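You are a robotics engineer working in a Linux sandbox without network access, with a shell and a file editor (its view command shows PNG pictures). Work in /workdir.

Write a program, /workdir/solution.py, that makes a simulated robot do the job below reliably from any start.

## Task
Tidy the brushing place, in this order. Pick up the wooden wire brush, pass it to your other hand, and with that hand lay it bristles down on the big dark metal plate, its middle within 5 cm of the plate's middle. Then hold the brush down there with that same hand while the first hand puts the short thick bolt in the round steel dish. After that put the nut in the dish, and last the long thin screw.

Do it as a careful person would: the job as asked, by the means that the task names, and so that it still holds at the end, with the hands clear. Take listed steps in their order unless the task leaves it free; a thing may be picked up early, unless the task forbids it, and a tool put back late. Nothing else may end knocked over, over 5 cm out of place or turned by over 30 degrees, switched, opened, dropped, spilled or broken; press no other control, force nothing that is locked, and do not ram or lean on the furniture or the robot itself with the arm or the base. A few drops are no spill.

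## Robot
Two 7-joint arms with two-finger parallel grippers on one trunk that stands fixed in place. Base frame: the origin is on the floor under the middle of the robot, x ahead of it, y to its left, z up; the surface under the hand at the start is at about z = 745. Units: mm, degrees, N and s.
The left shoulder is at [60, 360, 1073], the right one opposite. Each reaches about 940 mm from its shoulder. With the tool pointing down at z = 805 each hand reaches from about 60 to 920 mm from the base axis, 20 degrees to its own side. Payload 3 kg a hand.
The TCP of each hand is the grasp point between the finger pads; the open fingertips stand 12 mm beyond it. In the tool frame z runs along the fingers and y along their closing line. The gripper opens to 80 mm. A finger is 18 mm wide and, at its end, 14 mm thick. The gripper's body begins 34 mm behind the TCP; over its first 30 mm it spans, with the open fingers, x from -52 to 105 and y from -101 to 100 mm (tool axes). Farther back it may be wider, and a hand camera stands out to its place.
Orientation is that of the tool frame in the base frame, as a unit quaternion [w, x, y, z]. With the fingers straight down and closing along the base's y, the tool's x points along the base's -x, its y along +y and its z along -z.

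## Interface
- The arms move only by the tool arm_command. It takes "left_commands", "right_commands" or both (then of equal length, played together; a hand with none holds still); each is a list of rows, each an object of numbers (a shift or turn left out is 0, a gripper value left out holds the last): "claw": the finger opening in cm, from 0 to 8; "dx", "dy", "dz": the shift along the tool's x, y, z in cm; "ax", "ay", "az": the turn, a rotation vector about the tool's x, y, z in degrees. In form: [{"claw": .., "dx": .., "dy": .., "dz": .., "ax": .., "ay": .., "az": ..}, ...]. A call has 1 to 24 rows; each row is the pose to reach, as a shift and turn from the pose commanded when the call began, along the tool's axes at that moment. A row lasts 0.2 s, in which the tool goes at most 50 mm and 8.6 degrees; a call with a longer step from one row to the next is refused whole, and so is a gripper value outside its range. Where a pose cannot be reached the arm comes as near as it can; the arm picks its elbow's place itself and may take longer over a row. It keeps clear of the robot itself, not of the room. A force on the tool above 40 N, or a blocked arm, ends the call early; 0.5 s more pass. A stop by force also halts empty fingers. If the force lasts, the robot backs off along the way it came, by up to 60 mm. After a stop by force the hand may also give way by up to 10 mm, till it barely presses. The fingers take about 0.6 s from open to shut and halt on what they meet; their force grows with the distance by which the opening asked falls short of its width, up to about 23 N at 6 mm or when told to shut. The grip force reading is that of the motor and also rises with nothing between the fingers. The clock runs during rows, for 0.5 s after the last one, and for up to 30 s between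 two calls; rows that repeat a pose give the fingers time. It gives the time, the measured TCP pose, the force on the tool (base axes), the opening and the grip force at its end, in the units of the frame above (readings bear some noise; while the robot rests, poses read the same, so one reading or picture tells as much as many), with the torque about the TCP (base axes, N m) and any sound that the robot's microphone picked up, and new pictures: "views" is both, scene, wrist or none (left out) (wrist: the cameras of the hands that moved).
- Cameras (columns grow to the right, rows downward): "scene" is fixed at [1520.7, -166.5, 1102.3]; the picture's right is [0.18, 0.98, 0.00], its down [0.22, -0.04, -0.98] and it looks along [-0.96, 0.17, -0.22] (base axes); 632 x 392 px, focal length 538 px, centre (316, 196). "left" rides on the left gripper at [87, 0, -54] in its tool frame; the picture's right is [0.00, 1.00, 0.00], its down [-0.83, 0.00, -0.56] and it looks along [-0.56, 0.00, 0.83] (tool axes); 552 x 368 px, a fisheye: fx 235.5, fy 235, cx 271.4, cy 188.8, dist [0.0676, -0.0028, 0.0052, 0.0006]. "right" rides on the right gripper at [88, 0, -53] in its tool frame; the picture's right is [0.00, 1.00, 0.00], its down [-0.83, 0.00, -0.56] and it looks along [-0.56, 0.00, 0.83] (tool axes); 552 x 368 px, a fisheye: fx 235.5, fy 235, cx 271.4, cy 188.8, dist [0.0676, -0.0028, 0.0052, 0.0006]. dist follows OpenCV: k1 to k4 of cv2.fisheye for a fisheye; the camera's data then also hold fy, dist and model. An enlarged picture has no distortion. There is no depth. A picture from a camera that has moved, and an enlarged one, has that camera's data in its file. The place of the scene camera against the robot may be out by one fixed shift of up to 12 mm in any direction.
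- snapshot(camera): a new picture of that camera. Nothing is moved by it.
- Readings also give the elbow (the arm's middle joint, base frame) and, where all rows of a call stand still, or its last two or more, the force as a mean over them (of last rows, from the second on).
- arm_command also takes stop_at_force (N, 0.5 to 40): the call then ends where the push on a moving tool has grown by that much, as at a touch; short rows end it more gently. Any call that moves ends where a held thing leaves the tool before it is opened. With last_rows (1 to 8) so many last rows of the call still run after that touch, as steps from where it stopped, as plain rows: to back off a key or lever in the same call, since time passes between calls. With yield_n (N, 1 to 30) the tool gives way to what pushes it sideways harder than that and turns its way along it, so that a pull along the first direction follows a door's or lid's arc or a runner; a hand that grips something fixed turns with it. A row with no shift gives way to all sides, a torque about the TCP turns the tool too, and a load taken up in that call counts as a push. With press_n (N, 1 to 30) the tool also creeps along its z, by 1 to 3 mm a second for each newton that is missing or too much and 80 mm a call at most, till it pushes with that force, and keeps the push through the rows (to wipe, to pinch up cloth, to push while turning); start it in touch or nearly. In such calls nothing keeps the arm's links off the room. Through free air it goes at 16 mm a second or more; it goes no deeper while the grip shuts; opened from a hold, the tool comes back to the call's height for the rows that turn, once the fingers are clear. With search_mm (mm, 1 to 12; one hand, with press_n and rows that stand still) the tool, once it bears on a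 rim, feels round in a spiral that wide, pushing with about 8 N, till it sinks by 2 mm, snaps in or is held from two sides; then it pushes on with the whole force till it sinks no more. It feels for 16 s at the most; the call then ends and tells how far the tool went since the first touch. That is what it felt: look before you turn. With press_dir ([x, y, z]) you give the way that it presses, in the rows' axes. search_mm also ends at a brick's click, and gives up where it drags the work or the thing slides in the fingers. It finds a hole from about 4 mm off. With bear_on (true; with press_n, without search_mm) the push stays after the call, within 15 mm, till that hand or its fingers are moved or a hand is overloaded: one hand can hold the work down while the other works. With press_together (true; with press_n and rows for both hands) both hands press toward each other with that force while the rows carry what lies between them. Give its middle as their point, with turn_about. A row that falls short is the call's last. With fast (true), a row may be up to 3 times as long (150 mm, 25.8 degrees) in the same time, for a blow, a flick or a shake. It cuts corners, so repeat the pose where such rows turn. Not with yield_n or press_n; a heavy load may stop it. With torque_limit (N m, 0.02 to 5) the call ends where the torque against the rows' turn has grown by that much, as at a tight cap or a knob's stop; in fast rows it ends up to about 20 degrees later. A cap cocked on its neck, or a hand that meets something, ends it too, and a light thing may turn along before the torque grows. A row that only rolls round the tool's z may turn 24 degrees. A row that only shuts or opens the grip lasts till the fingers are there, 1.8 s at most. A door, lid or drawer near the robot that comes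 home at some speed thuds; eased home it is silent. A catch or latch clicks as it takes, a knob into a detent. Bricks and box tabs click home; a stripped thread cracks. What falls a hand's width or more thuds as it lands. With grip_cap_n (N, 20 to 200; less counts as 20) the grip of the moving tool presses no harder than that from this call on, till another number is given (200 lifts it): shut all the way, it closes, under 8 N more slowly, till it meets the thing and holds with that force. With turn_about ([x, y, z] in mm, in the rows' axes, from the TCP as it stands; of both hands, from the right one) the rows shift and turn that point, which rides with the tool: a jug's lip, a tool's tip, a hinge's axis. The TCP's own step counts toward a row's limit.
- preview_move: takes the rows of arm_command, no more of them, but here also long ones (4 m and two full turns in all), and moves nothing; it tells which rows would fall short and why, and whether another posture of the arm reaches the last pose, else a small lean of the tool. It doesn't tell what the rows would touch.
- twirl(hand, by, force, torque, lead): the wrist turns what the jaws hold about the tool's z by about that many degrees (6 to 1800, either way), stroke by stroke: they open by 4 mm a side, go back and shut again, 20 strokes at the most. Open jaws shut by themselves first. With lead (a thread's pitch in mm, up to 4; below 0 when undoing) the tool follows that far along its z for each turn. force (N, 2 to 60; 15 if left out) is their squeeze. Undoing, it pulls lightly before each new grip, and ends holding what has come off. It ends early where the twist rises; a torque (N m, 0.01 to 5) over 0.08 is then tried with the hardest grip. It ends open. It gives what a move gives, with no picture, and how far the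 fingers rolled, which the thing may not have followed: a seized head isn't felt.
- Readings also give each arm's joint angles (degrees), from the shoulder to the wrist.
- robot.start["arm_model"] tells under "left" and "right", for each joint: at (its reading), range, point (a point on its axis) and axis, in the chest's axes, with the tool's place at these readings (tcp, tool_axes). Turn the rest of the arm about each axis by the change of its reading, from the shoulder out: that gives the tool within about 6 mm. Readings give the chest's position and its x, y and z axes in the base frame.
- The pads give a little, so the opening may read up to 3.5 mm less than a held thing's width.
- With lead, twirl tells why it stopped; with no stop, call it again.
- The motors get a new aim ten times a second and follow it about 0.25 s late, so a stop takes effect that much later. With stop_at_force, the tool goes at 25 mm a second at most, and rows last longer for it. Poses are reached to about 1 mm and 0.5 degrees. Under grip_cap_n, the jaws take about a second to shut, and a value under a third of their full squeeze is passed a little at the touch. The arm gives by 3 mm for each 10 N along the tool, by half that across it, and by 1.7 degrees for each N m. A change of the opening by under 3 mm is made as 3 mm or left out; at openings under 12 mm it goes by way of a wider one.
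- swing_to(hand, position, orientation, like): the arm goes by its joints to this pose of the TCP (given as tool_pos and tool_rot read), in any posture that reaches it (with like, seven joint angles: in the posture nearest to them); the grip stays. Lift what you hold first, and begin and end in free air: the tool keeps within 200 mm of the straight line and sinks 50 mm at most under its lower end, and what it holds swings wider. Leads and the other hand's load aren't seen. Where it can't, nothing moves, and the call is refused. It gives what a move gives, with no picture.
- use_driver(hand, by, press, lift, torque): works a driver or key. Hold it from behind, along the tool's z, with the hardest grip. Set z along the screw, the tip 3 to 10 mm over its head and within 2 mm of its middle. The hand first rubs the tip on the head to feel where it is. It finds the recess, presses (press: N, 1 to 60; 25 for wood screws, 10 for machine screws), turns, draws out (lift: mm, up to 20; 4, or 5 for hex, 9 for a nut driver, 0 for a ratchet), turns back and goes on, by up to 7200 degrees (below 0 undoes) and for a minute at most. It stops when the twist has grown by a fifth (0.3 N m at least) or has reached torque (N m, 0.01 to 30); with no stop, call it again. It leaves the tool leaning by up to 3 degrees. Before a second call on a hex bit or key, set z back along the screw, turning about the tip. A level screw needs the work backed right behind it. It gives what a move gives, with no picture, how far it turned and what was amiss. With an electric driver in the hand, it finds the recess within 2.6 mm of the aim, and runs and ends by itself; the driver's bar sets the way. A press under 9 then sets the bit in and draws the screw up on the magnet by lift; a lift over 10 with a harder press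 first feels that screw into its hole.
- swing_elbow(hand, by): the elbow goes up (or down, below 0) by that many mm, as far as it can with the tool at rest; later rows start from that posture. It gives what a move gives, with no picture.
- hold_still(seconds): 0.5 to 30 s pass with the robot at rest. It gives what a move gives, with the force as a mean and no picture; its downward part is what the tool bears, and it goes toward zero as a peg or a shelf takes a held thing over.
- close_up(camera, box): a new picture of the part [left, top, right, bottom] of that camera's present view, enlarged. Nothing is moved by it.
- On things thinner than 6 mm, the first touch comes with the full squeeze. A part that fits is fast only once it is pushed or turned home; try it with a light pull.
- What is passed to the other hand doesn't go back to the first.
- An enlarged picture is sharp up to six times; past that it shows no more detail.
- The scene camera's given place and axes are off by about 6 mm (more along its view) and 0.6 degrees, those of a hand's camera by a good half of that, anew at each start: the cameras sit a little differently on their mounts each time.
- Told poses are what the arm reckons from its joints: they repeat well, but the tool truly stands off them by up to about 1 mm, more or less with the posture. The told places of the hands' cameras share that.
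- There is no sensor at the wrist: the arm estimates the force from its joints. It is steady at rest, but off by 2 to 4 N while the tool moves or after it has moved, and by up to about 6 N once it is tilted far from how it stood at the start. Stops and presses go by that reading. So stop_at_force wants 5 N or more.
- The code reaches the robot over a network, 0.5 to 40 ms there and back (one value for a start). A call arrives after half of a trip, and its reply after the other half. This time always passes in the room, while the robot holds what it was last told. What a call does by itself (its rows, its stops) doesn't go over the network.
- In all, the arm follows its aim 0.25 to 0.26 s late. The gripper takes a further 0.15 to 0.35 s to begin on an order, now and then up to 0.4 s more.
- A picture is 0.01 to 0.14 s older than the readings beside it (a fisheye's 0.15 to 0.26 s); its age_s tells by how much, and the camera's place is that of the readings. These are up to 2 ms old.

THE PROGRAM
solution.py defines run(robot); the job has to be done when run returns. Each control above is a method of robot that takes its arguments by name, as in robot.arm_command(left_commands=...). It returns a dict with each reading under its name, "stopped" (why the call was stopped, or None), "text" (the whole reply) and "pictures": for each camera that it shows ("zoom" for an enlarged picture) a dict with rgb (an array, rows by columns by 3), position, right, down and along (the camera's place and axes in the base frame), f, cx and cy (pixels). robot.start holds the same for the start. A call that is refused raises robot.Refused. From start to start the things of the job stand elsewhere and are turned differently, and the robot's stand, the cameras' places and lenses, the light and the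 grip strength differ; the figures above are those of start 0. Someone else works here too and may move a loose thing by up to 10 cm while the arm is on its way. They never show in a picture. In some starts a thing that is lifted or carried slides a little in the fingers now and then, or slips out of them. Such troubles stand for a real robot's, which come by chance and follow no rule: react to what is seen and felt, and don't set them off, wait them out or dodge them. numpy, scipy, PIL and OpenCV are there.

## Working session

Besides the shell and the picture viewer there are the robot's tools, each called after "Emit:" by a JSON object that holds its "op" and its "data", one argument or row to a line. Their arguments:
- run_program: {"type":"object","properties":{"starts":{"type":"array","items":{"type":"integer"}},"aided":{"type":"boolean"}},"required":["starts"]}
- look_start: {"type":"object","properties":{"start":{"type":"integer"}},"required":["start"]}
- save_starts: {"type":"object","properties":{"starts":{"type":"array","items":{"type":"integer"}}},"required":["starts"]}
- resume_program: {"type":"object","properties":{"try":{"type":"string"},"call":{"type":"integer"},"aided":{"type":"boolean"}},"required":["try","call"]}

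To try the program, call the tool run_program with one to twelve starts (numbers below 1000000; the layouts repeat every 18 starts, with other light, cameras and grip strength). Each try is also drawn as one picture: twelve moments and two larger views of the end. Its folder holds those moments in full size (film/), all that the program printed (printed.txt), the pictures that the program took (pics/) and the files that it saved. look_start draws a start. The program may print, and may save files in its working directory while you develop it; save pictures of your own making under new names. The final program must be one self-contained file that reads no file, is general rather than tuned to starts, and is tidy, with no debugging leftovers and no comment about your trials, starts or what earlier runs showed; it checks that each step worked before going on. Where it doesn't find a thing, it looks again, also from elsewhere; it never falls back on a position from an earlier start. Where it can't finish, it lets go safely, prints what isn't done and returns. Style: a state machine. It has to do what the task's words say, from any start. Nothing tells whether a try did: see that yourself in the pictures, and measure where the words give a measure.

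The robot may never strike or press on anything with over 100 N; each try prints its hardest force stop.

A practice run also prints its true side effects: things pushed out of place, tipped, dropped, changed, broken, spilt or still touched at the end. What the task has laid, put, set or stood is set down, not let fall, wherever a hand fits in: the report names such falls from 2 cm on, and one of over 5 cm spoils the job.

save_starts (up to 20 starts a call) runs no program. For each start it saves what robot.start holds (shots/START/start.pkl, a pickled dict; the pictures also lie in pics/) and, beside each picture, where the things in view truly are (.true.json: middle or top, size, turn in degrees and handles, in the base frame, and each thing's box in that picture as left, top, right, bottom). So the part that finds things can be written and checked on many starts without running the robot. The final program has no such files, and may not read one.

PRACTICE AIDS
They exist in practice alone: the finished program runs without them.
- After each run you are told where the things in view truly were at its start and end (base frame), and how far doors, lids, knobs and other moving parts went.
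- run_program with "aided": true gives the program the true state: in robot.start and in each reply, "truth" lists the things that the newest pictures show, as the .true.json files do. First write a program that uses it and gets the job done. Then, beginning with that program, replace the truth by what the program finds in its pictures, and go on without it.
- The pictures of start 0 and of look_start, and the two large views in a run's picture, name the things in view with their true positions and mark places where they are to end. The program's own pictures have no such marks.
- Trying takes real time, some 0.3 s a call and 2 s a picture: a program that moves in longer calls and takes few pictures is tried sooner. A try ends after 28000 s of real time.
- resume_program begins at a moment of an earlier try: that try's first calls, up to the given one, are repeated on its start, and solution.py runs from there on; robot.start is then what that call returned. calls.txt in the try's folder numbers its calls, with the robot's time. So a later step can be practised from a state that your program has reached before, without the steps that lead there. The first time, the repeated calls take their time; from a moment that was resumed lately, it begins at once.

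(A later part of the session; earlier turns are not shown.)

```bash
cd /workdir && grep -H "RESULT\|swung" runs/018_*/log.txt | cut -c10-190
```

```text
start0/log.txt:   swung right [-3.4, -24.9, -5.7, 155.4, -3.1, 49.4, -6.6] -> [-24.2 -25.8  15.3 155.4   8.8  49.9 -16. ] 7.6
start0/log.txt:   swung left [2.3, -25.5, -12.0, 155.5, -6.5, 49.6, -4.4] -> [-18.  -25.2   9.  155.5   5.   49.6 -13.1] 3.5
start0/log.txt:   swung left [-17.4, -25.0, 8.3, 155.3, 4.8, 50.0, -12.8] -> [-17.3 -25.2   8.2 155.6   5.   49.4 -13. ] 2.3
start0/log.txt:   swung right [-24.5, -26.1, 16.2, 155.9, 9.3, 49.5, -15.8] -> [-24.8 -25.8  15.9 155.5   9.   49.7 -16.2] 3.8
start0/log.txt:   swung left [-17.4, -25.3, 8.5, 155.6, 4.5, 49.3, -12.5] -> [-17.4 -25.3   8.5 155.6   4.6  49.3 -12.5] 1.5
start0/log.txt:RESULT GRIP_BRUSH (-112, 0) TROUBLE the brush is no longer where it was seen 78
start0/log.txt:   swung left [-17.3, -25.1, 8.2, 155.6, 5.0, 49.4, -12.9] -> [-17.3 -25.1   8.2 155.6   5.   49.4 -12.9] 1.6
start0/log.txt:   swung right [-25.4, -25.8, 16.5, 155.3, 9.3, 49.7, -16.9] -> [-25.5 -25.9  16.7 155.5   9.3  49.8 -16.3] 3.7
start0/log.txt:   swung left [-17.4, -25.3, 8.5, 155.6, 4.5, 49.3, -12.5] -> [-17.4 -25.3   8.5 155.6   4.5  49.3 -12.5] 1.4
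start0/log.txt:RESULT GRIP_BRUSH (-112, 0) FIND_BRUSH 178
start0/log.txt:   swung right [-20.1, -25.1, 11.0, 154.8, 6.4, 50.2, -14.7] -> [-24.2 -25.7  15.3 155.3   8.7  50.1 -15.8] 4.8
start0/log.txt:   swung left [-17.2, -25.2, 8.1, 155.5, 4.9, 49.6, -12.9] -> [-17.2 -25.2   8.1 155.5   4.9  49.6 -12.9] 1.5
start0/log.txt:RESULT GRIP_BRUSH (-112, 0) TROUBLE the brush is no longer where it was seen 78
start0/log.txt:   swung left [-17.3, -25.3, 8.4, 155.7, 4.5, 49.3, -12.5] -> [-17.3 -25.3   8.4 155.7   4.5  49.3 -12.5] 1.5
start0/log.txt:   swung right [-25.8, -26.1, 17.0, 155.3, 9.8, 50.0, -16.8] -> [-25.9 -26.1  17.2 155.4   9.5  50.  -16.5] 4.1
start0/log.txt:   swung left [-17.3, -24.9, 8.2, 155.2, 4.7, 50.0, -12.7] -> [-17.3 -25.3   8.4 155.6   4.5  49.4 -12.5] 1.5
start0/log.txt:RESULT GRIP_BRUSH (-112, 0) TROUBLE the brush is no longer where it was seen 79
start0/log.txt:   swung left [-17.2, -25.0, 8.2, 155.3, 4.4, 49.5, -13.0] -> [-17.2 -25.2   8.3 155.5   4.5  49.6 -12.5] 1.6
start0/log.txt:   swung right [-26.5, -25.6, 17.5, 155.0, 10.0, 50.1, -17.3] -> [-26.4 -25.9  17.6 155.3  10.   50.1 -17.2] 4.2
start0/log.txt:   swung left [-17.1, -25.2, 8.2, 155.5, 4.5, 49.6, -13.0] -> [-17.2 -25.2   8.3 155.5   4.5  49.6 -12.5] 1.5
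start0/log.txt:RESULT GRIP_BRUSH (-112, 0) TROUBLE the brush is no longer where it was seen 79
start0/log.txt:   swung left [-17.1, -25.2, 8.1, 155.5, 4.4, 49.6, -13.0] -> [-17.2 -25.2   8.2 155.5   4.5  49.6 -12.5] 1.6
start0/log.txt:   swung right [-26.1, -26.1, 17.3, 155.4, 9.9, 50.0, -17.2] -> [-26.2 -26.   17.5 155.3   9.6  50.1 -16.9] 4.1
start0/log.txt:   swung left [-17.1, -24.9, 8.2, 155.3, 4.4, 49.6, -12.9] -> [-17.2 -25.2   8.2 155.5   4.5  49.6 -12.5] 1.5
start0/log.txt:RESULT GRIP_BRUSH (-112, 0) TROUBLE the brush is no longer where it was seen 79
start0/log.txt:   swung left [-17.1, -25.1, 8.1, 155.5, 4.4, 49.5, -13.0] -> [-17.2 -25.1   8.2 155.5   4.5  49.5 -12.5] 1.6
start0/log.txt:   swung right [-27.0, -26.1, 18.2, 155.6, 10.5, 49.6, -17.5] -> [-27.  -26.3  18.3 155.5  10.4  49.9 -17.3] 4.1
start0/log.txt:   swung left [-17.0, -25.1, 8.1, 155.5, 4.4, 49.6, -13.0] -> [-17.1 -25.1   8.2 155.5   4.5  49.6 -12.4] 1.5
start0/log.txt:RESULT GRIP_BRUSH (-112, 0) TROUBLE the brush is no longer where it was seen 78
start0/log.txt:   swung left [-17.1, -25.1, 8.1, 155.5, 4.5, 49.6, -12.5] -> [-17.1 -25.1   8.1 155.5   4.4  49.6 -12.5] 1.6
start0/log.txt:   swung right [-27.2, -26.3, 18.5, 155.2, 10.5, 50.4, -17.3] -> [-27.3 -26.2  18.6 155.4  10.3  50.1 -17.2] 4.1
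start0/log.txt:   swung left [-17.1, -25.1, 8.1, 155.5, 4.4, 49.6, -12.5] -> [-17.1 -25.1   8.1 155.5   4.4  49.6 -12.5] 1.4
start0/log.txt:RESULT GRIP_BRUSH (-112, 0) TROUBLE the brush is no longer where it was seen 78
start0/log.txt:   swung left [-17.1, -25.1, 8.1, 155.5, 4.4, 49.6, -12.5] -> [-17.1 -25.1   8.1 155.5   4.4  49.6 -12.5] 1.5
start0/log.txt:   swung right [-27.6, -26.5, 19.0, 155.5, 11.0, 50.1, -17.3] -> [-27.7 -26.3  19.1 155.5  10.7  50.  -17.2] 4.2
start0/log.txt:   swung left [-17.1, -25.1, 8.1, 155.5, 4.4, 49.5, -12.5] -> [-17.1 -25.1   8.1 155.5   4.4  49.5 -12.5] 1.4
start0/log.txt:RESULT GRIP_BRUSH (-112, 0) TROUBLE the brush is no longer where it was seen 79
start0/log.txt:   swung left [-17.1, -25.1, 8.1, 155.5, 4.4, 49.6, -12.5] -> [-17.1 -25.1   8.1 155.5   4.4  49.6 -12.5] 1.6
start0/log.txt:   swung right [-27.6, -26.4, 19.1, 155.3, 10.7, 50.2, -17.6] -> [-27.7 -26.2  19.  155.3  10.8  50.1 -17.4] 4.1
start0/log.txt:   swung left [-17.1, -25.1, 8.1, 155.5, 4.4, 49.6, -12.5] -> [-17.1 -25.1   8.1 155.5   4.4  49.6 -12.5] 1.5
start0/log.txt:RESULT GRIP_BRUSH (-112, 0) TROUBLE the brush is no longer where it was seen 79
start0/log.txt:   swung left [-17.1, -25.1, 8.1, 155.5, 4.4, 49.6, -12.5] -> [-17.1 -25.1   8.1 155.5   4.4  49.6 -12.5] 1.6
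start0/log.txt:   swung right [-28.4, -26.6, 19.8, 155.6, 11.4, 49.9, -17.9] -> [-28.5 -26.5  19.9 155.5  11.2  50.  -17.6] 4.1
start0/log.txt:   swung left [-17.0, -25.1, 8.1, 155.5, 4.4, 49.6, -12.5] -> [-17.  -25.1   8.1 155.5   4.4  49.6 -12.5] 1.5
start0/log.txt:RESULT GRIP_BRUSH (-112, 0) TROUBLE the brush is no longer where it was seen 79
start0/log.txt:   swung left [-17.1, -25.1, 8.1, 155.5, 4.4, 49.6, -12.5] -> [-17.1 -25.1   8.1 155.5   4.4  49.6 -12.5] 1.5
start0/log.txt:   swung right [-28.6, -26.3, 19.9, 155.4, 11.5, 49.9, -18.1] -> [-28.7 -26.3  20.1 155.3  11.3  50.2 -17.9] 4.1
start0/log.txt:   swung left [-17.0, -25.1, 8.1, 155.5, 4.4, 49.6, -12.5] -> [-17.  -25.1   8.1 155.5   4.4  49.6 -12.5] 1.5
start0/log.txt:RESULT GRIP_BRUSH (-112, 0) TROUBLE the brush is no longer where it was seen 79
start0/log.txt:   swung left [-17.0, -25.2, 8.1, 155.5, 4.4, 49.6, -12.4] -> [-17.  -25.1   8.1 155.5   4.4  49.6 -12.4] 1.6
start0/log.txt:   swung right [-28.9, -26.2, 20.1, 155.0, 11.3, 50.4, -18.4] -> [-28.9 -26.4  20.3 155.2  11.3  50.4 -17.6] 4.1
start0/log.txt:   swung left [-17.0, -25.1, 8.0, 155.5, 4.4, 49.6, -12.4] -> [-17.  -25.1   8.  155.5   4.4  49.6 -12.4] 1.5
start0/log.txt:RESULT GRIP_BRUSH (-112, 0) TROUBLE the brush is no longer where it was seen 79
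start0/log.txt:   swung left [-17.0, -25.1, 8.0, 155.5, 4.4, 49.6, -12.4] -> [-17.  -25.1   8.  155.5   4.4  49.6 -12.4] 1.5
start0/log.txt:   swung right [-29.1, -26.7, 20.4, 155.8, 12.1, 50.0, -18.5] -> [-24.5 -25.8  15.7 155.3   8.8  50.  -16. ] 4.2
start0/log.txt:   swung left [-17.0, -25.1, 8.0, 155.5, 4.4, 49.6, -12.4] -> [-17.  -25.1   8.  155.5   4.4  49.6 -12.4] 1.4
start0/log.txt:RESULT GRIP_BRUSH (-112, 0) TROUBLE the brush is no longer where it was seen 78
start0/log.txt:   swung left [-17.0, -25.2, 8.0, 155.5, 4.4, 49.6, -12.4] -> [-17.  -25.2   8.  155.5   4.4  49.6 -12.4] 1.5
start0/log.txt:   swung right [-25.7, -26.2, 16.8, 155.6, 9.9, 50.0, -16.6] -> [-25.6 -25.7  16.9 155.2   9.6  50.1 -16.6] 4.1
start0/log.txt:   swung left [-17.0, -25.1, 8.0, 155.5, 4.4, 49.6, -12.4] -> [-17.  -25.1   8.  155.5   4.4  49.6 -12.4] 1.5
start0/log.txt:RESULT GRIP_BRUSH (-112, 0) TROUBLE the brush is no longer where it was seen 79
start0/log.txt:   swung left [-16.9, -25.1, 7.9, 155.5, 4.3, 49.5, -12.9] -> [-17.  -25.1   8.  155.5   4.4  49.6 -12.4] 1.5
start0/log.txt:   swung right [-26.4, -26.4, 17.5, 156.0, 10.9, 49.5, -17.7] -> [-26.6 -26.2  18.  155.6  10.2  49.7 -17. ] 4.1
start0/log.txt:   swung left [-16.9, -25.1, 8.0, 155.5, 4.4, 49.6, -12.4] -> [-16.9 -25.1   8.  155.5   4.4  49.6 -12.4] 1.5
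start0/log.txt:RESULT GRIP_BRUSH (-112, 0) TROUBLE the brush is no longer where it was seen 78
start0/log.txt:   swung left [-16.9, -25.1, 8.0, 155.5, 4.4, 49.6, -12.4] -> [-16.9 -25.1   8.  155.5   4.3  49.6 -12.4] 1.5
start0/log.txt:   swung right [-26.5, -25.6, 17.7, 155.0, 10.0, 50.2, -17.0] -> [-26.4 -26.1  17.7 155.5  10.   49.8 -16.9] 4.1
start0/log.txt:   swung left [-16.9, -25.1, 8.0, 155.5, 4.3, 49.6, -12.4] -> [-16.9 -25.1   8.  155.5   4.3  49.6 -12.4] 1.5
start0/log.txt:RESULT GRIP_BRUSH (-112, 0) TROUBLE the brush is no longer where it was seen 79
start0/log.txt:   swung left [-16.8, -25.1, 7.9, 155.5, 4.3, 49.6, -12.9] -> [-16.9 -25.1   7.9 155.5   4.3  49.6 -12.4] 1.6
start0/log.txt:   swung right [-26.9, -26.5, 18.2, 155.4, 10.4, 50.5, -17.0] -> [-26.9 -26.   18.3 155.2  10.2  50.2 -16.8] 4.1
start0/log.txt:   swung left [-16.9, -25.1, 7.9, 155.5, 4.3, 49.6, -12.4] -> [-16.9 -25.1   7.9 155.5   4.3  49.6 -12.4] 1.4
start0/log.txt:RESULT GRIP_BRUSH (-112, 0) TROUBLE the brush is no longer where it was seen 79
start0/log.txt:   swung left [-16.9, -25.1, 7.9, 155.5, 4.3, 49.6, -12.4] -> [-16.9 -25.1   7.9 155.5   4.3  49.6 -12.4] 1.6
start0/log.txt:   swung right [-27.0, -26.7, 18.3, 156.2, 11.2, 49.7, -17.6] -> [-27.3 -26.1  18.6 155.3  10.5  50.1 -17.2] 4.1
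start0/log.txt:   swung left [-16.9, -25.1, 7.9, 155.5, 4.3, 49.6, -12.4] -> [-16.9 -25.1   7.9 155.5   4.3  49.6 -12.4] 1.4
start0/log.txt:RESULT GRIP_BRUSH (-112, 0) TROUBLE the brush is no longer where it was seen 79
start0/log.txt:   swung left [-16.9, -25.1, 7.9, 155.5, 4.3, 49.6, -12.4] -> [-16.9 -25.1   7.9 155.5   4.3  49.6 -12.4] 1.6
start0/log.txt:   swung right [-27.4, -26.2, 18.6, 155.4, 10.6, 49.8, -17.6] -> [-27.3 -26.4  18.6 155.5  10.7  49.9 -17.5] 4.3
start0/log.txt:   swung left [-16.9, -25.1, 7.9, 155.5, 4.3, 49.6, -12.4] -> [-16.9 -25.1   7.9 155.5   4.3  49.6 -12.4] 1.4
start0/log.txt:RESULT GRIP_BRUSH (-112, 0) TROUBLE the brush is no longer where it was seen 79
start0/log.txt:   swung left [-16.8, -25.1, 7.9, 155.5, 4.3, 49.6, -12.4] -> [-16.8 -25.1   7.9 155.5   4.3  49.6 -12.4] 1.6
start0/log.txt:   swung right [-27.3, -26.7, 18.5, 155.7, 11.2, 50.1, -17.9] -> [-27.4 -26.2  18.7 155.4  10.8  50.  -17.6] 4.1
start0/log.txt:   swung left [-16.8, -25.1, 7.9, 155.5, 4.3, 49.6, -12.4] -> [-16.8 -25.1   7.9 155.5   4.3  49.6 -12.4] 1.5
start0/log.txt:RESULT GRIP_BRUSH (-112, 0) TROUBLE the brush is no longer where it was seen 79
start0/log.txt:   swung left [-16.8, -25.1, 7.9, 155.5, 4.3, 49.6, -12.4] -> [-16.8 -25.1   7.9 155.5   4.3  49.6 -12.4] 1.6
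start0/log.txt:   swung right [-27.9, -26.2, 18.7, 155.3, 11.3, 50.4, -18.5] -> [-27.9 -26.2  19.  155.2  11.1  50.5 -18.1] 4.1
start0/log.txt:   swung left [-16.8, -25.1, 7.9, 155.5, 4.3, 49.6, -12.4] -> [-16.8 -25.1   7.9 155.5   4.3  49.6 -12.4] 1.4
start0/log.txt:RESULT GRIP_BRUSH (-112, 0) TROUBLE the brush is no longer where it was seen 79
start0/log.txt:   swung left [-16.8, -25.1, 7.8, 155.5, 4.3, 49.6, -12.4] -> [-16.8 -25.1   7.8 155.5   4.3  49.6 -12.4] 1.6
start3/log.txt:   swung left [1.6, -25.2, -11.0, 155.3, -6.1, 49.7, -4.4] -> [-36.1 -28.   27.7 155.4  16.5  50.7 -21.9] 5.9
start3/log.txt:   swung left [-36.6, -27.8, 27.8, 154.9, 16.0, 51.4, -22.1] -> [-36.5 -27.8  27.9 154.9  16.2  51.4 -21.8] 2.7
start3/log.txt:   swung left [-36.3, -28.1, 27.9, 155.3, 16.4, 50.8, -21.8] -> [-36.4 -27.8  27.9 155.   16.2  51.3 -21.7] 1.4
start3/log.txt:RESULT GRIP_BRUSH (-112, 0) DRAW_NEARER 0
start3/log.txt:   swung left [-36.3, -28.0, 27.8, 155.3, 16.3, 50.7, -21.8] -> [-36.3 -28.   27.8 155.3  16.3  50.7 -21.8] 1.4
start3/log.txt:RESULT GRIP_BRUSH (-112, 0) DRAW_NEARER 0
start3/log.txt:   swung left [-36.2, -28.1, 27.7, 155.3, 16.3, 50.7, -21.8] -> [-36.3 -27.8  27.7 155.   16.1  51.3 -21.7] 1.4
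start3/log.txt:RESULT GRIP_BRUSH (-112, 0) FIND_BRUSH 6
start3/log.txt:   swung right [-36.5, -27.2, 27.6, 154.7, 16.0, 51.3, -21.7] -> [-15.2 -25.1   6.1 155.8   3.4  49.  -11.8] 3.8
start3/log.txt:   swung left [-36.0, -28.0, 27.6, 155.3, 16.2, 50.7, -21.7] -> [-36.1 -27.7  27.6 155.   16.   51.3 -21.6] 1.5
start3/log.txt:RESULT GRIP_BRUSH (-112, 0) TROUBLE the brush is no longer where it was seen 78
start3/log.txt:   swung left [-36.0, -28.0, 27.5, 155.3, 16.2, 50.7, -21.7] -> [-36.1 -27.7  27.5 155.   16.   51.3 -21.6] 1.5
start3/log.txt:   swung right [-83.3, -68.3, 67.1, 149.8, 59.7, 82.2, -55.2] -> [-15.1 -24.9   6.  155.3   3.4  49.7 -11.8] 4.3
start3/log.txt:   swung left [-36.0, -27.9, 27.5, 155.4, 16.1, 50.6, -21.6] -> [-36.1 -27.7  27.5 155.   16.   51.2 -21.6] 1.5
start3/log.txt:RESULT GRIP_BRUSH (-112, 0) TROUBLE the brush is no longer where it was seen 78
start3/log.txt:   swung left [-36.1, -27.6, 27.5, 155.0, 15.9, 51.2, -21.6] -> [-36.1 -27.6  27.5 155.   15.9  51.2 -21.6] 1.5
start3/log.txt:   swung right [-84.1, -70.3, 67.6, 149.6, 60.9, 83.8, -56.2] -> [-14.8 -24.9   5.7 155.5   3.3  49.4 -11.9] 4.4
start3/log.txt:   swung left [-36.1, -27.7, 27.5, 155.0, 15.9, 51.2, -21.6] -> [-36.1 -27.6  27.5 155.   15.9  51.2 -21.6] 1.4
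start3/log.txt:RESULT GRIP_BRUSH (-112, 0) TROUBLE the brush is no longer where it was seen 78
start3/log.txt:   swung left [-36.1, -27.6, 27.5, 155.0, 15.9, 51.2, -21.6] -> [-36.1 -27.6  27.5 155.   15.9  51.2 -21.6] 1.5
start3/log.txt:   swung right [-82.7, -67.7, 67.2, 150.1, 59.7, 81.4, -54.9] -> [-15.1 -24.9   6.1 155.3   3.3  49.7 -11.6] 5.7
start3/log.txt:   swung left [-36.1, -27.7, 27.5, 155.0, 15.9, 51.2, -21.6] -> [-36.1 -27.7  27.5 155.   15.9  51.2 -21.6] 1.4
start3/log.txt:RESULT GRIP_BRUSH (-112, 0) TROUBLE the brush is no longer where it was seen 78
start3/log.txt:   swung left [-36.0, -27.6, 27.5, 155.0, 15.9, 51.2, -21.6] -> [-36.  -27.6  27.5 155.   15.9  51.2 -21.6] 1.6
start3/log.txt:   swung right [-82.8, -68.1, 67.1, 150.0, 59.7, 81.7, -55.2] -> [-14.9 -25.1   5.6 155.6   3.6  49.4 -11.9] 4.3
start3/log.txt:   swung left [-36.0, -27.7, 27.5, 155.0, 15.9, 51.2, -21.6] -> [-36.  -27.6  27.4 155.   15.9  51.2 -21.6] 1.5
start3/log.txt:RESULT GRIP_BRUSH (-112, 0) TROUBLE the brush is no longer where it was seen 78
start3/log.txt:   swung left [-36.0, -27.6, 27.4, 155.0, 15.9, 51.2, -21.5] -> [-36.  -27.6  27.4 155.   15.9  51.2 -21.5] 1.5
start3/log.txt:   swung right [-80.6, -63.8, 66.2, 150.7, 57.2, 77.9, -53.2] -> [-15.  -25.2   6.1 155.6   3.2  49.3 -11.5] 4.2
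start3/log.txt:   swung left [-36.0, -27.7, 27.4, 155.0, 15.9, 51.2, -21.5] -> [-36.  -27.6  27.4 155.   15.9  51.2 -21.5] 1.5
start3/log.txt:RESULT GRIP_BRUSH (-112, 0) TROUBLE the brush is no longer where it was seen 78
start3/log.txt:   swung left [-36.0, -27.7, 27.4, 155.0, 15.9, 51.2, -21.5] -> [-36.  -27.7  27.4 155.   15.9  51.2 -21.5] 1.5
start3/log.txt:   swung right [-80.4, -63.3, 66.1, 150.6, 56.9, 77.6, -53.0] -> [-15.  -25.1   5.9 155.6   3.6  49.5 -12.2] 4.2
start3/log.txt:   swung left [-36.0, -27.7, 27.4, 155.0, 15.9, 51.2, -21.5] -> [-36.  -27.7  27.4 155.   15.9  51.2 -21.5] 1.5
start3/log.txt:RESULT GRIP_BRUSH (-112, 0) TROUBLE the brush is no longer where it was seen 78
start3/log.txt:   swung left [-36.0, -27.7, 27.4, 155.0, 15.9, 51.2, -21.5] -> [-36.  -27.7  27.4 155.   15.9  51.2 -21.5] 1.5
start3/log.txt:   swung right [-82.4, -66.9, 66.9, 150.2, 59.0, 80.7, -54.7] -> [-15.2 -25.    6.1 155.4   3.3  49.7 -11.9] 4.3
start3/log.txt:   swung left [-36.0, -27.7, 27.4, 155.0, 15.9, 51.2, -21.5] -> [-36.  -27.7  27.4 155.   15.9  51.2 -21.5] 1.5
< truncated lines 129-204 >
...og.txt:RESULT GRIP_BRUSH (-112, 0) TROUBLE the brush is no longer where it was seen 79
start5/log.txt:   swung left [-24.4, -25.8, 15.6, 155.3, 8.7, 50.0, -16.1] -> [-24.4 -25.8  15.6 155.3   8.7  50.  -16.1] 1.5
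start5/log.txt:   swung left [-24.5, -25.7, 15.7, 155.4, 8.8, 49.8, -15.6] -> [-24.4 -25.8  15.6 155.4   8.7  50.  -16.1] 1.5
start5/log.txt:RESULT GRIP_BRUSH (-112, 0) TROUBLE the brush is no longer where it was seen 79
start5/log.txt:   swung left [-24.4, -25.8, 15.6, 155.4, 8.7, 50.0, -16.1] -> [-24.4 -25.8  15.6 155.4   8.7  50.  -16.1] 1.5
start5/log.txt:   swung left [-24.4, -25.8, 15.6, 155.4, 8.7, 50.0, -16.0] -> [-24.4 -25.8  15.6 155.4   8.7  50.  -16. ] 1.5
start5/log.txt:RESULT GRIP_BRUSH (-112, 0) TROUBLE the brush is no longer where it was seen 79
start5/log.txt:   swung left [-24.4, -25.7, 15.6, 155.3, 8.7, 50.0, -16.0] -> [-24.4 -25.7  15.6 155.3   8.7  50.  -16. ] 1.5
start5/log.txt:   swung right [15.5, -27.0, -25.3, 155.0, -14.6, 50.7, 1.8] -> [-23.4 -25.7  14.6 155.5   8.4  49.6 -15.5] 6.7
start5/log.txt:   swung left [-24.3, -25.7, 15.6, 155.3, 8.7, 50.0, -16.0] -> [-24.3 -25.7  15.6 155.3   8.7  50.  -16. ] 1.5
start5/log.txt:RESULT GRIP_BRUSH (-112, 0) TROUBLE the brush is no longer where it was seen 79
start5/log.txt:   swung left [-24.3, -25.7, 15.5, 155.4, 8.7, 50.0, -16.0] -> [-24.3 -25.7  15.5 155.4   8.7  50.  -16. ] 1.5
start5/log.txt:   swung left [-24.3, -25.8, 15.5, 155.4, 8.7, 50.0, -16.0] -> [-24.3 -25.8  15.5 155.4   8.7  50.  -16. ] 1.4
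start5/log.txt:RESULT GRIP_BRUSH (-112, 0) TROUBLE the brush is no longer where it was seen 79
start5/log.txt:   swung left [-24.3, -25.8, 15.5, 155.4, 8.7, 50.0, -16.0] -> [-24.3 -25.8  15.5 155.4   8.7  50.  -16. ] 1.5
start5/log.txt:   swung left [-24.3, -25.8, 15.5, 155.4, 8.7, 50.0, -16.0] -> [-24.3 -25.8  15.5 155.4   8.7  50.  -16. ] 1.4
start5/log.txt:RESULT GRIP_BRUSH (-112, 0) TROUBLE the brush is no longer where it was seen 79
start5/log.txt:   swung left [-24.3, -25.7, 15.5, 155.4, 8.6, 50.0, -16.0] -> [-24.3 -25.7  15.5 155.4   8.6  50.  -16. ] 1.5
start5/log.txt:   swung left [-24.3, -25.7, 15.4, 155.4, 8.6, 49.9, -16.0] -> [-24.3 -25.7  15.4 155.4   8.6  50.  -16. ] 1.5
start5/log.txt:RESULT GRIP_BRUSH (-112, 0) TROUBLE the brush is no longer where it was seen 79
start5/log.txt:   swung left [-24.2, -25.7, 15.4, 155.4, 8.6, 50.0, -16.0] -> [-24.2 -25.7  15.4 155.4   8.6  50.  -16. ] 1.5
start5/log.txt:   swung left [-24.3, -25.8, 15.5, 155.4, 8.7, 50.0, -15.5] -> [-24.2 -25.8  15.4 155.4   8.6  50.  -16. ] 1.4
start5/log.txt:RESULT GRIP_BRUSH (-112, 0) TROUBLE the brush is no longer where it was seen 79
start5/log.txt:   swung left [-24.2, -25.8, 15.4, 155.4, 8.6, 50.0, -16.0] -> [-24.2 -25.8  15.4 155.4   8.6  50.  -16. ] 1.5
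start5/log.txt:   swung right [-33.7, -27.3, 25.2, 155.0, 14.4, 50.9, -20.5] -> [-23.7 -25.5  15.  155.3   8.3  49.6 -15.8] 5.1
start5/log.txt:   swung left [-24.2, -25.8, 15.4, 155.4, 8.6, 50.0, -15.9] -> [-24.2 -25.8  15.4 155.4   8.6  50.  -15.9] 1.5
start5/log.txt:RESULT GRIP_BRUSH (-112, 0) TROUBLE the brush is no longer where it was seen 78
start5/log.txt:   swung left [-24.1, -25.8, 15.4, 155.4, 8.6, 50.0, -15.9] -> [-24.2 -25.8  15.3 155.4   8.6  50.  -16. ] 1.4
start5/log.txt:   swung left [-24.1, -25.8, 15.4, 155.4, 8.6, 50.0, -15.8] -> [-24.1 -25.8  15.3 155.4   8.5  50.  -16. ] 1.5
start5/log.txt:RESULT GRIP_BRUSH (-112, 0) TROUBLE the brush is no longer where it was seen 79
start5/log.txt:   swung left [-24.0, -26.0, 15.2, 155.4, 8.6, 50.1, -16.0] -> [-24.1 -25.6  15.3 155.3   8.5  49.9 -15.9] 1.5
start5/log.txt:   swung left [-24.1, -25.7, 15.2, 155.4, 8.5, 49.9, -15.9] -> [-24.1 -25.7  15.2 155.4   8.5  49.9 -15.9] 1.4
start5/log.txt:RESULT GRIP_BRUSH (-112, 0) TROUBLE the brush is no longer where it was seen 78
start5/log.txt:   swung left [-24.0, -25.6, 15.2, 155.3, 8.5, 49.9, -15.9] -> [-24.  -25.6  15.2 155.3   8.5  49.9 -15.9] 1.5
start5/log.txt:   swung left [-24.0, -25.7, 15.2, 155.4, 8.5, 49.9, -15.9] -> [-24.  -25.7  15.2 155.4   8.5  49.9 -15.9] 1.5
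start5/log.txt:RESULT GRIP_BRUSH (-112, 0) TROUBLE the brush is no longer where it was seen 78
start5/log.txt:   swung left [-24.0, -25.7, 15.2, 155.4, 8.5, 49.9, -15.9] -> [-24.  -25.7  15.2 155.4   8.5  49.9 -15.9] 1.5
start5/log.txt:   swung left [-24.0, -25.7, 15.2, 155.4, 8.5, 49.9, -15.9] -> [-24.  -25.7  15.2 155.4   8.5  49.9 -15.9] 1.4
start5/log.txt:RESULT GRIP_BRUSH (-112, 0) TROUBLE the brush is no longer where it was seen 79
start5/log.txt:   swung left [-24.0, -25.7, 15.2, 155.4, 8.5, 49.9, -15.9] -> [-24.  -25.7  15.2 155.4   8.5  49.9 -15.9] 1.5
start6/log.txt:   swung left [4.4, -25.7, -14.1, 155.5, -7.6, 49.7, -3.4] -> [  4.3 -25.6 -13.9 155.4  -7.8  49.7  -3.2] 3.1
start6/log.txt:   swung left [3.8, -25.4, -13.4, 155.3, -7.1, 49.9, -4.0] -> [  3.6 -25.6 -13.1 155.5  -7.5  49.7  -3.5] 2.6
start6/log.txt:   swung left [3.7, -25.3, -13.3, 155.3, -7.1, 49.8, -3.5] -> [  3.6 -25.6 -13.1 155.4  -7.5  49.7  -3.6] 1.5
start6/log.txt:RESULT GRIP_BRUSH (-112, 0) DRAW_NEARER 0
start6/log.txt:   swung left [3.6, -25.8, -13.1, 155.6, -7.4, 49.8, -3.5] -> [  2.  -25.4 -11.5 155.4  -6.4  49.7  -4.4] 1.5
start6/log.txt:RESULT GRIP_BRUSH (-112, 0) DRAW_NEARER 0
start6/log.txt:   swung left [1.9, -25.4, -11.5, 155.4, -6.4, 49.7, -4.4] -> [  1.9 -25.4 -11.5 155.4  -6.4  49.7  -4.4] 1.4
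start6/log.txt:RESULT GRIP_BRUSH (-112, 0) DRAW_NEARER 0
start6/log.txt:   swung left [1.9, -25.4, -11.5, 155.5, -6.4, 49.7, -4.3] -> [  2.  -25.4 -11.5 155.5  -6.4  49.7  -4.3] 1.4
start6/log.txt:RESULT GRIP_BRUSH (-112, 0) DRAW_NEARER 0
start6/log.txt:   swung left [1.9, -25.4, -11.4, 155.5, -6.4, 49.7, -4.3] -> [  1.9 -25.4 -11.4 155.5  -6.4  49.7  -4.3] 1.5
start6/log.txt:RESULT GRIP_BRUSH (-112, 0) TROUBLE stopped in row 13 (right hand): the held thing left the tool 289
start6/log.txt:   swung left [1.9, -25.4, -11.4, 155.5, -6.4, 49.7, -4.3] -> [  1.9 -25.4 -11.4 155.5  -6.4  49.7  -4.3] 1.4
start6/log.txt:   swung left [1.9, -25.4, -11.4, 155.4, -6.4, 49.7, -4.4] -> [  1.9 -25.4 -11.4 155.4  -6.4  49.7  -4.4] 1.5
start6/log.txt:RESULT tip FIND_BRUSH 83
start6/log.txt:   swung left [1.9, -25.4, -11.4, 155.4, -6.4, 49.7, -4.4] -> [  1.9 -25.4 -11.4 155.4  -6.4  49.7  -4.4] 1.4
start6/log.txt:RESULT tip FIND_BRUSH 178
start6/log.txt:   swung right [-48.6, -32.5, 40.5, 154.7, 25.2, 54.0, -28.2] -> [-15.1 -25.1   6.  155.5   3.4  49.5 -11.7] 5.8
start6/log.txt:   swung left [1.9, -25.4, -11.4, 155.4, -6.3, 49.7, -4.4] -> [  1.9 -25.4 -11.4 155.4  -6.3  49.7  -4.4] 1.5
start6/log.txt:RESULT GRIP_BRUSH (-112, 0) TROUBLE the brush is no longer where it was seen 78
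start6/log.txt:   swung left [1.9, -25.4, -11.4, 155.4, -6.3, 49.7, -4.4] -> [  1.9 -25.4 -11.4 155.4  -6.3  49.7  -4.4] 1.5
start6/log.txt:   swung left [1.9, -25.4, -11.4, 155.4, -6.3, 49.7, -4.4] -> [  1.9 -25.4 -11.4 155.4  -6.3  49.7  -4.4] 1.5
start6/log.txt:RESULT GRIP_BRUSH (-112, 0) TROUBLE the brush is no longer where it was seen 77
start6/log.txt:   swung left [1.9, -25.4, -11.4, 155.4, -6.3, 49.7, -4.4] -> [  1.9 -25.4 -11.4 155.4  -6.3  49.7  -4.4] 1.5
start6/log.txt:   swung left [1.9, -25.4, -11.4, 155.4, -6.3, 49.7, -4.4] -> [  1.9 -25.4 -11.4 155.4  -6.3  49.7  -4.4] 1.5
start6/log.txt:RESULT GRIP_BRUSH (-112, 0) TROUBLE the brush is no longer where it was seen 78
start6/log.txt:   swung left [1.9, -25.4, -11.4, 155.4, -6.3, 49.7, -4.4] -> [  1.9 -25.4 -11.4 155.4  -6.3  49.7  -4.4] 1.5
start6/log.txt:   swung left [1.9, -25.4, -11.4, 155.4, -6.3, 49.7, -4.4] -> [  1.9 -25.4 -11.4 155.4  -6.3  49.7  -4.4] 1.4
start6/log.txt:RESULT GRIP_BRUSH (-112, 0) TROUBLE the brush is no longer where it was seen 77
start6/log.txt:   swung left [1.9, -25.4, -11.4, 155.4, -6.3, 49.7, -4.4] -> [  1.9 -25.4 -11.4 155.4  -6.3  49.7  -4.4] 1.5
start6/log.txt:   swung left [1.8, -25.4, -11.4, 155.4, -6.3, 49.7, -4.4] -> [  1.8 -25.4 -11.4 155.4  -6.3  49.7  -4.4] 1.4
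start6/log.txt:RESULT GRIP_BRUSH (-112, 0) TROUBLE the brush is no longer where it was seen 79
start6/log.txt:   swung left [1.8, -25.4, -11.4, 155.4, -6.3, 49.7, -4.4] -> [  1.8 -25.4 -11.4 155.4  -6.3  49.7  -4.4] 1.6
start6/log.txt:   swung left [1.8, -25.4, -11.4, 155.4, -6.3, 49.7, -4.4] -> [  1.8 -25.4 -11.4 155.4  -6.3  49.7  -4.4] 1.4
start6/log.txt:RESULT GRIP_BRUSH (-112, 0) TROUBLE the brush is no longer where it was seen 78
start6/log.txt:   swung left [1.8, -25.4, -11.3, 155.4, -6.3, 49.7, -4.4] -> [  1.8 -25.4 -11.3 155.4  -6.3  49.7  -4.4] 1.5
start6/log.txt:   swung left [1.8, -25.4, -11.4, 155.5, -6.3, 49.7, -4.4] -> [  1.8 -25.4 -11.4 155.5  -6.3  49.7  -4.4] 1.4
start6/log.txt:RESULT GRIP_BRUSH (-112, 0) TROUBLE the brush is no longer where it was seen 78
start6/log.txt:   swung left [1.8, -25.4, -11.3, 155.5, -6.3, 49.7, -4.4] -> [  1.8 -25.4 -11.3 155.5  -6.3  49.7  -4.4] 1.5
start6/log.txt:   swung right [-37.3, -28.0, 28.7, 154.9, 16.9, 51.2, -22.5] -> [-15.1 -25.1   6.  155.6   3.4  49.3 -12. ] 4.5
start6/log.txt:   swung left [1.8, -25.4, -11.3, 155.5, -6.3, 49.7, -4.4] -> [  1.8 -25.4 -11.3 155.5  -6.3  49.7  -4.4] 1.5
start6/log.txt:RESULT GRIP_BRUSH (-112, 0) TROUBLE the brush is no longer where it was seen 78
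start6/log.txt:   swung left [1.8, -25.4, -11.3, 155.4, -6.3, 49.7, -4.4] -> [  1.8 -25.4 -11.3 155.4  -6.3  49.7  -4.4] 1.5
start6/log.txt:   swung left [1.8, -25.4, -11.4, 155.4, -6.3, 49.7, -4.4] -> [  1.8 -25.4 -11.4 155.4  -6.3  49.7  -4.4] 1.4
start6/log.txt:RESULT GRIP_BRUSH (-112, 0) TROUBLE the brush is no longer where it was seen 78
start6/log.txt:   swung left [1.8, -25.4, -11.3, 155.4, -6.3, 49.7, -4.4] -> [  1.8 -25.4 -11.3 155.4  -6.3  49.7  -4.4] 1.5
start6/log.txt:   swung left [1.8, -25.4, -11.3, 155.5, -6.3, 49.7, -4.4] -> [  1.8 -25.4 -11.3 155.5  -6.3  49.7  -4.4] 1.4
start6/log.txt:RESULT GRIP_BRUSH (-112, 0) TROUBLE the brush is no longer where it was seen 78
start6/log.txt:   swung left [1.8, -25.4, -11.3, 155.5, -6.3, 49.7, -4.4] -> [  1.8 -25.4 -11.3 155.5  -6.3  49.7  -4.4] 1.5
start6/log.txt:   swung left [1.8, -25.4, -11.3, 155.5, -6.3, 49.7, -4.4] -> [  1.8 -25.4 -11.3 155.5  -6.3  49.7  -4.4] 1.4
start6/log.txt:RESULT GRIP_BRUSH (-112, 0) TROUBLE the brush is no longer where it was seen 79
start6/log.txt:   swung left [1.8, -25.4, -11.3, 155.5, -6.3, 49.7, -4.4] -> [  1.8 -25.4 -11.3 155.5  -6.3  49.7  -4.4] 1.5
start6/log.txt:   swung left [1.8, -25.4, -11.3, 155.5, -6.3, 49.7, -4.4] -> [  1.8 -25.4 -11.3 155.5  -6.3  49.7  -4.4] 1.4
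start6/log.txt:RESULT GRIP_BRUSH (-112, 0) TROUBLE the brush is no longer where it was seen 78
start6/log.txt:   swung left [1.8, -25.4, -11.3, 155.5, -6.3, 49.7, -4.4] -> [  1.8 -25.4 -11.3 155.5  -6.3  49.7  -4.4] 1.5
start6/log.txt:   swung left [1.8, -25.4, -11.3, 155.5, -6.3, 49.7, -4.4] -> [  1.8 -25.4 -11.3 155.5  -6.3  49.7  -4.4] 1.4
start6/log.txt:RESULT GRIP_BRUSH (-112, 0) TROUBLE the brush is no longer where it was seen 79
start6/log.txt:   swung left [1.8, -25.4, -11.3, 155.5, -6.3, 49.7, -4.4] -> [  1.8 -25.4 -11.3 155.5  -6.3  49.7  -4.4] 1.5
start6/log.txt:   swung left [1.8, -25.4, -11.3, 155.5, -6.3, 49.7, -4.4] -> [  1.8 -25.4 -11.3 155.5  -6.3  49.7  -4.4] 1.5
start6/log.txt:RESULT GRIP_BRUSH (-112, 0) TROUBLE the brush is no longer where it was seen 79
start6/log.txt:   swung left [1.8, -25.4, -11.3, 155.5, -6.3, 49.7, -4.4] -> [  1.8 -25.4 -11.3 155.5  -6.3  49.7  -4.4] 1.5
start6/log.txt:   swung right [-36.9, -28.7, 28.8, 155.8, 17.3, 50.7, -22.0] -> [-15.1 -25.2   6.  155.8   3.7  49.  -11.8] 4.5
start6/log.txt:   swung left [1.7, -25.4, -11.3, 155.5, -6.3, 49.7, -4.4] -> [  1.8 -25.4 -11.3 155.5  -6.3  49.7  -4.4] 1.5
start6/log.txt:RESULT GRIP_BRUSH (-112, 0) TROUBLE the brush is no longer where it was seen 78
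start6/log.txt:   swung left [1.7, -25.4, -11.3, 155.5, -6.3, 49.7, -4.4] -> [  1.7 -25.4 -11.3 155.5  -6.3  49.7  -4.4] 1.6
start8/log.txt:   swung left [-1.0, -25.3, -8.5, 155.6, -4.5, 49.4, -5.9] -> [-36.6 -27.7  28.  154.9  16.3  51.4 -21.8] 4.2
start8/log.txt:   swung left [-37.0, -28.4, 28.4, 155.5, 17.2, 50.7, -22.5] -> [-37.2 -28.1  28.8 155.2  16.6  51.  -21.9] 3.7
start8/log.txt:   swung left [-37.2, -27.9, 28.6, 154.9, 16.8, 51.5, -22.1] -> [-37.2 -27.9  28.6 154.9  16.8  51.5 -22.1] 1.4
start8/log.txt:RESULT GRIP_BRUSH (-112, 0) FIND_BRUSH 178
start8/log.txt:   swung left [-37.1, -27.8, 28.5, 154.9, 16.7, 51.4, -22.0] -> [-37.1 -27.8  28.5 154.9  16.7  51.4 -22. ] 1.5
start8/log.txt:   swung left [-37.0, -28.1, 28.6, 155.2, 16.5, 51.0, -21.8] -> [-37.  -28.1  28.6 155.2  16.5  51.  -21.8] 1.6
start8/log.txt:   swung left [-37.0, -27.8, 28.4, 154.9, 16.6, 51.4, -22.0] -> [-37.  -27.8  28.4 154.9  16.6  51.4 -22. ] 1.4
start8/log.txt:RESULT FLIP_BRUSH (-112, 0) FIND_BRUSH 83
start8/log.txt:   swung left [-36.8, -28.1, 28.4, 155.2, 16.4, 51.0, -21.7] -> [-36.8 -28.1  28.4 155.2  16.4  51.  -21.7] 1.4
start8/log.txt:   swung left [-36.7, -28.0, 28.3, 155.3, 16.3, 50.7, -21.6] -> [-36.6 -27.8  28.  154.9  16.4  51.4 -21.8] 1.8
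start8/log.txt:   swung left [-36.6, -28.0, 28.3, 155.2, 16.2, 50.8, -21.6] -> [-36.6 -27.7  28.  155.   16.3  51.2 -21.8] 1.5
start9/log.txt:RESULT GRIP_BRUSH (-112, 0) FIND_BRUSH 0
start9/log.txt:RESULT GRIP_BRUSH (-112, 0) FIND_BRUSH 0
start9/log.txt:RESULT GRIP_BRUSH (-112, 0) FIND_BRUSH 0
start9/log.txt:   swung right [19.7, -28.8, -29.3, 155.5, -17.7, 51.2, 4.8] -> [-19.2 -25.4  10.3 155.7   5.9  49.3 -13.5] 5.6
start9/log.txt:RESULT GRIP_BRUSH (-112, 0) FIND_BRUSH 0
start9/log.txt:RESULT GRIP_BRUSH (-112, 0) FIND_BRUSH 0
start9/log.txt:RESULT GRIP_BRUSH (-112, 0) FIND_BRUSH 0
start9/log.txt:RESULT GRIP_BRUSH (-112, 0) FIND_BRUSH 0
start9/log.txt:   swung right [22.8, -29.2, -33.0, 155.2, -19.8, 51.5, 5.7] -> [-19.8 -25.3  10.9 155.4   6.1  49.8 -14.2] 5.5
start9/log.txt:RESULT GRIP_BRUSH (-112, 0) FIND_BRUSH 0
start9/log.txt:RESULT GRIP_BRUSH (-112, 0) FIND_BRUSH 0
start9/log.txt:RESULT GRIP_BRUSH (-112, 0) FIND_BRUSH 0
start9/log.txt:RESULT GRIP_BRUSH (-112, 0) FIND_BRUSH 0
start9/log.txt:   swung right [22.9, -29.3, -33.1, 155.0, -19.9, 51.7, 5.7] -> [-18.2 -25.4   9.3 155.6   5.3  49.5 -13.5] 5.5
start9/log.txt:RESULT GRIP_BRUSH (-112, 0) FIND_BRUSH 0
start9/log.txt:RESULT GRIP_BRUSH (-112, 0) FIND_BRUSH 0
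start9/log.txt:RESULT GRIP_BRUSH (-112, 0) FIND_BRUSH 0
start9/log.txt:RESULT GRIP_BRUSH (-112, 0) FIND_BRUSH 0
start9/log.txt:   swung right [24.9, -30.0, -34.8, 154.9, -21.1, 52.3, 7.0] -> [-19.7 -25.3  10.8 155.5   6.1  49.5 -13.8] 5.5
start9/log.txt:RESULT GRIP_BRUSH (-112, 0) FIND_BRUSH 0
start9/log.txt:RESULT GRIP_BRUSH (-112, 0) FIND_BRUSH 0
start9/log.txt:RESULT GRIP_BRUSH (-112, 0) FIND_BRUSH 0
start9/log.txt:RESULT GRIP_BRUSH (-112, 0) FIND_BRUSH 0
start9/log.txt:   swung right [22.6, -28.9, -32.5, 154.7, -19.2, 51.8, 5.6] -> [-18.5 -25.3   9.4 155.5   5.6  49.6 -13.6] 5.6
start9/log.txt:RESULT GRIP_BRUSH (-112, 0) FIND_BRUSH 0
start9/log.txt:RESULT GRIP_BRUSH (-112, 0) FIND_BRUSH 0
start9/log.txt:RESULT GRIP_BRUSH (-112, 0) FIND_BRUSH 0
```

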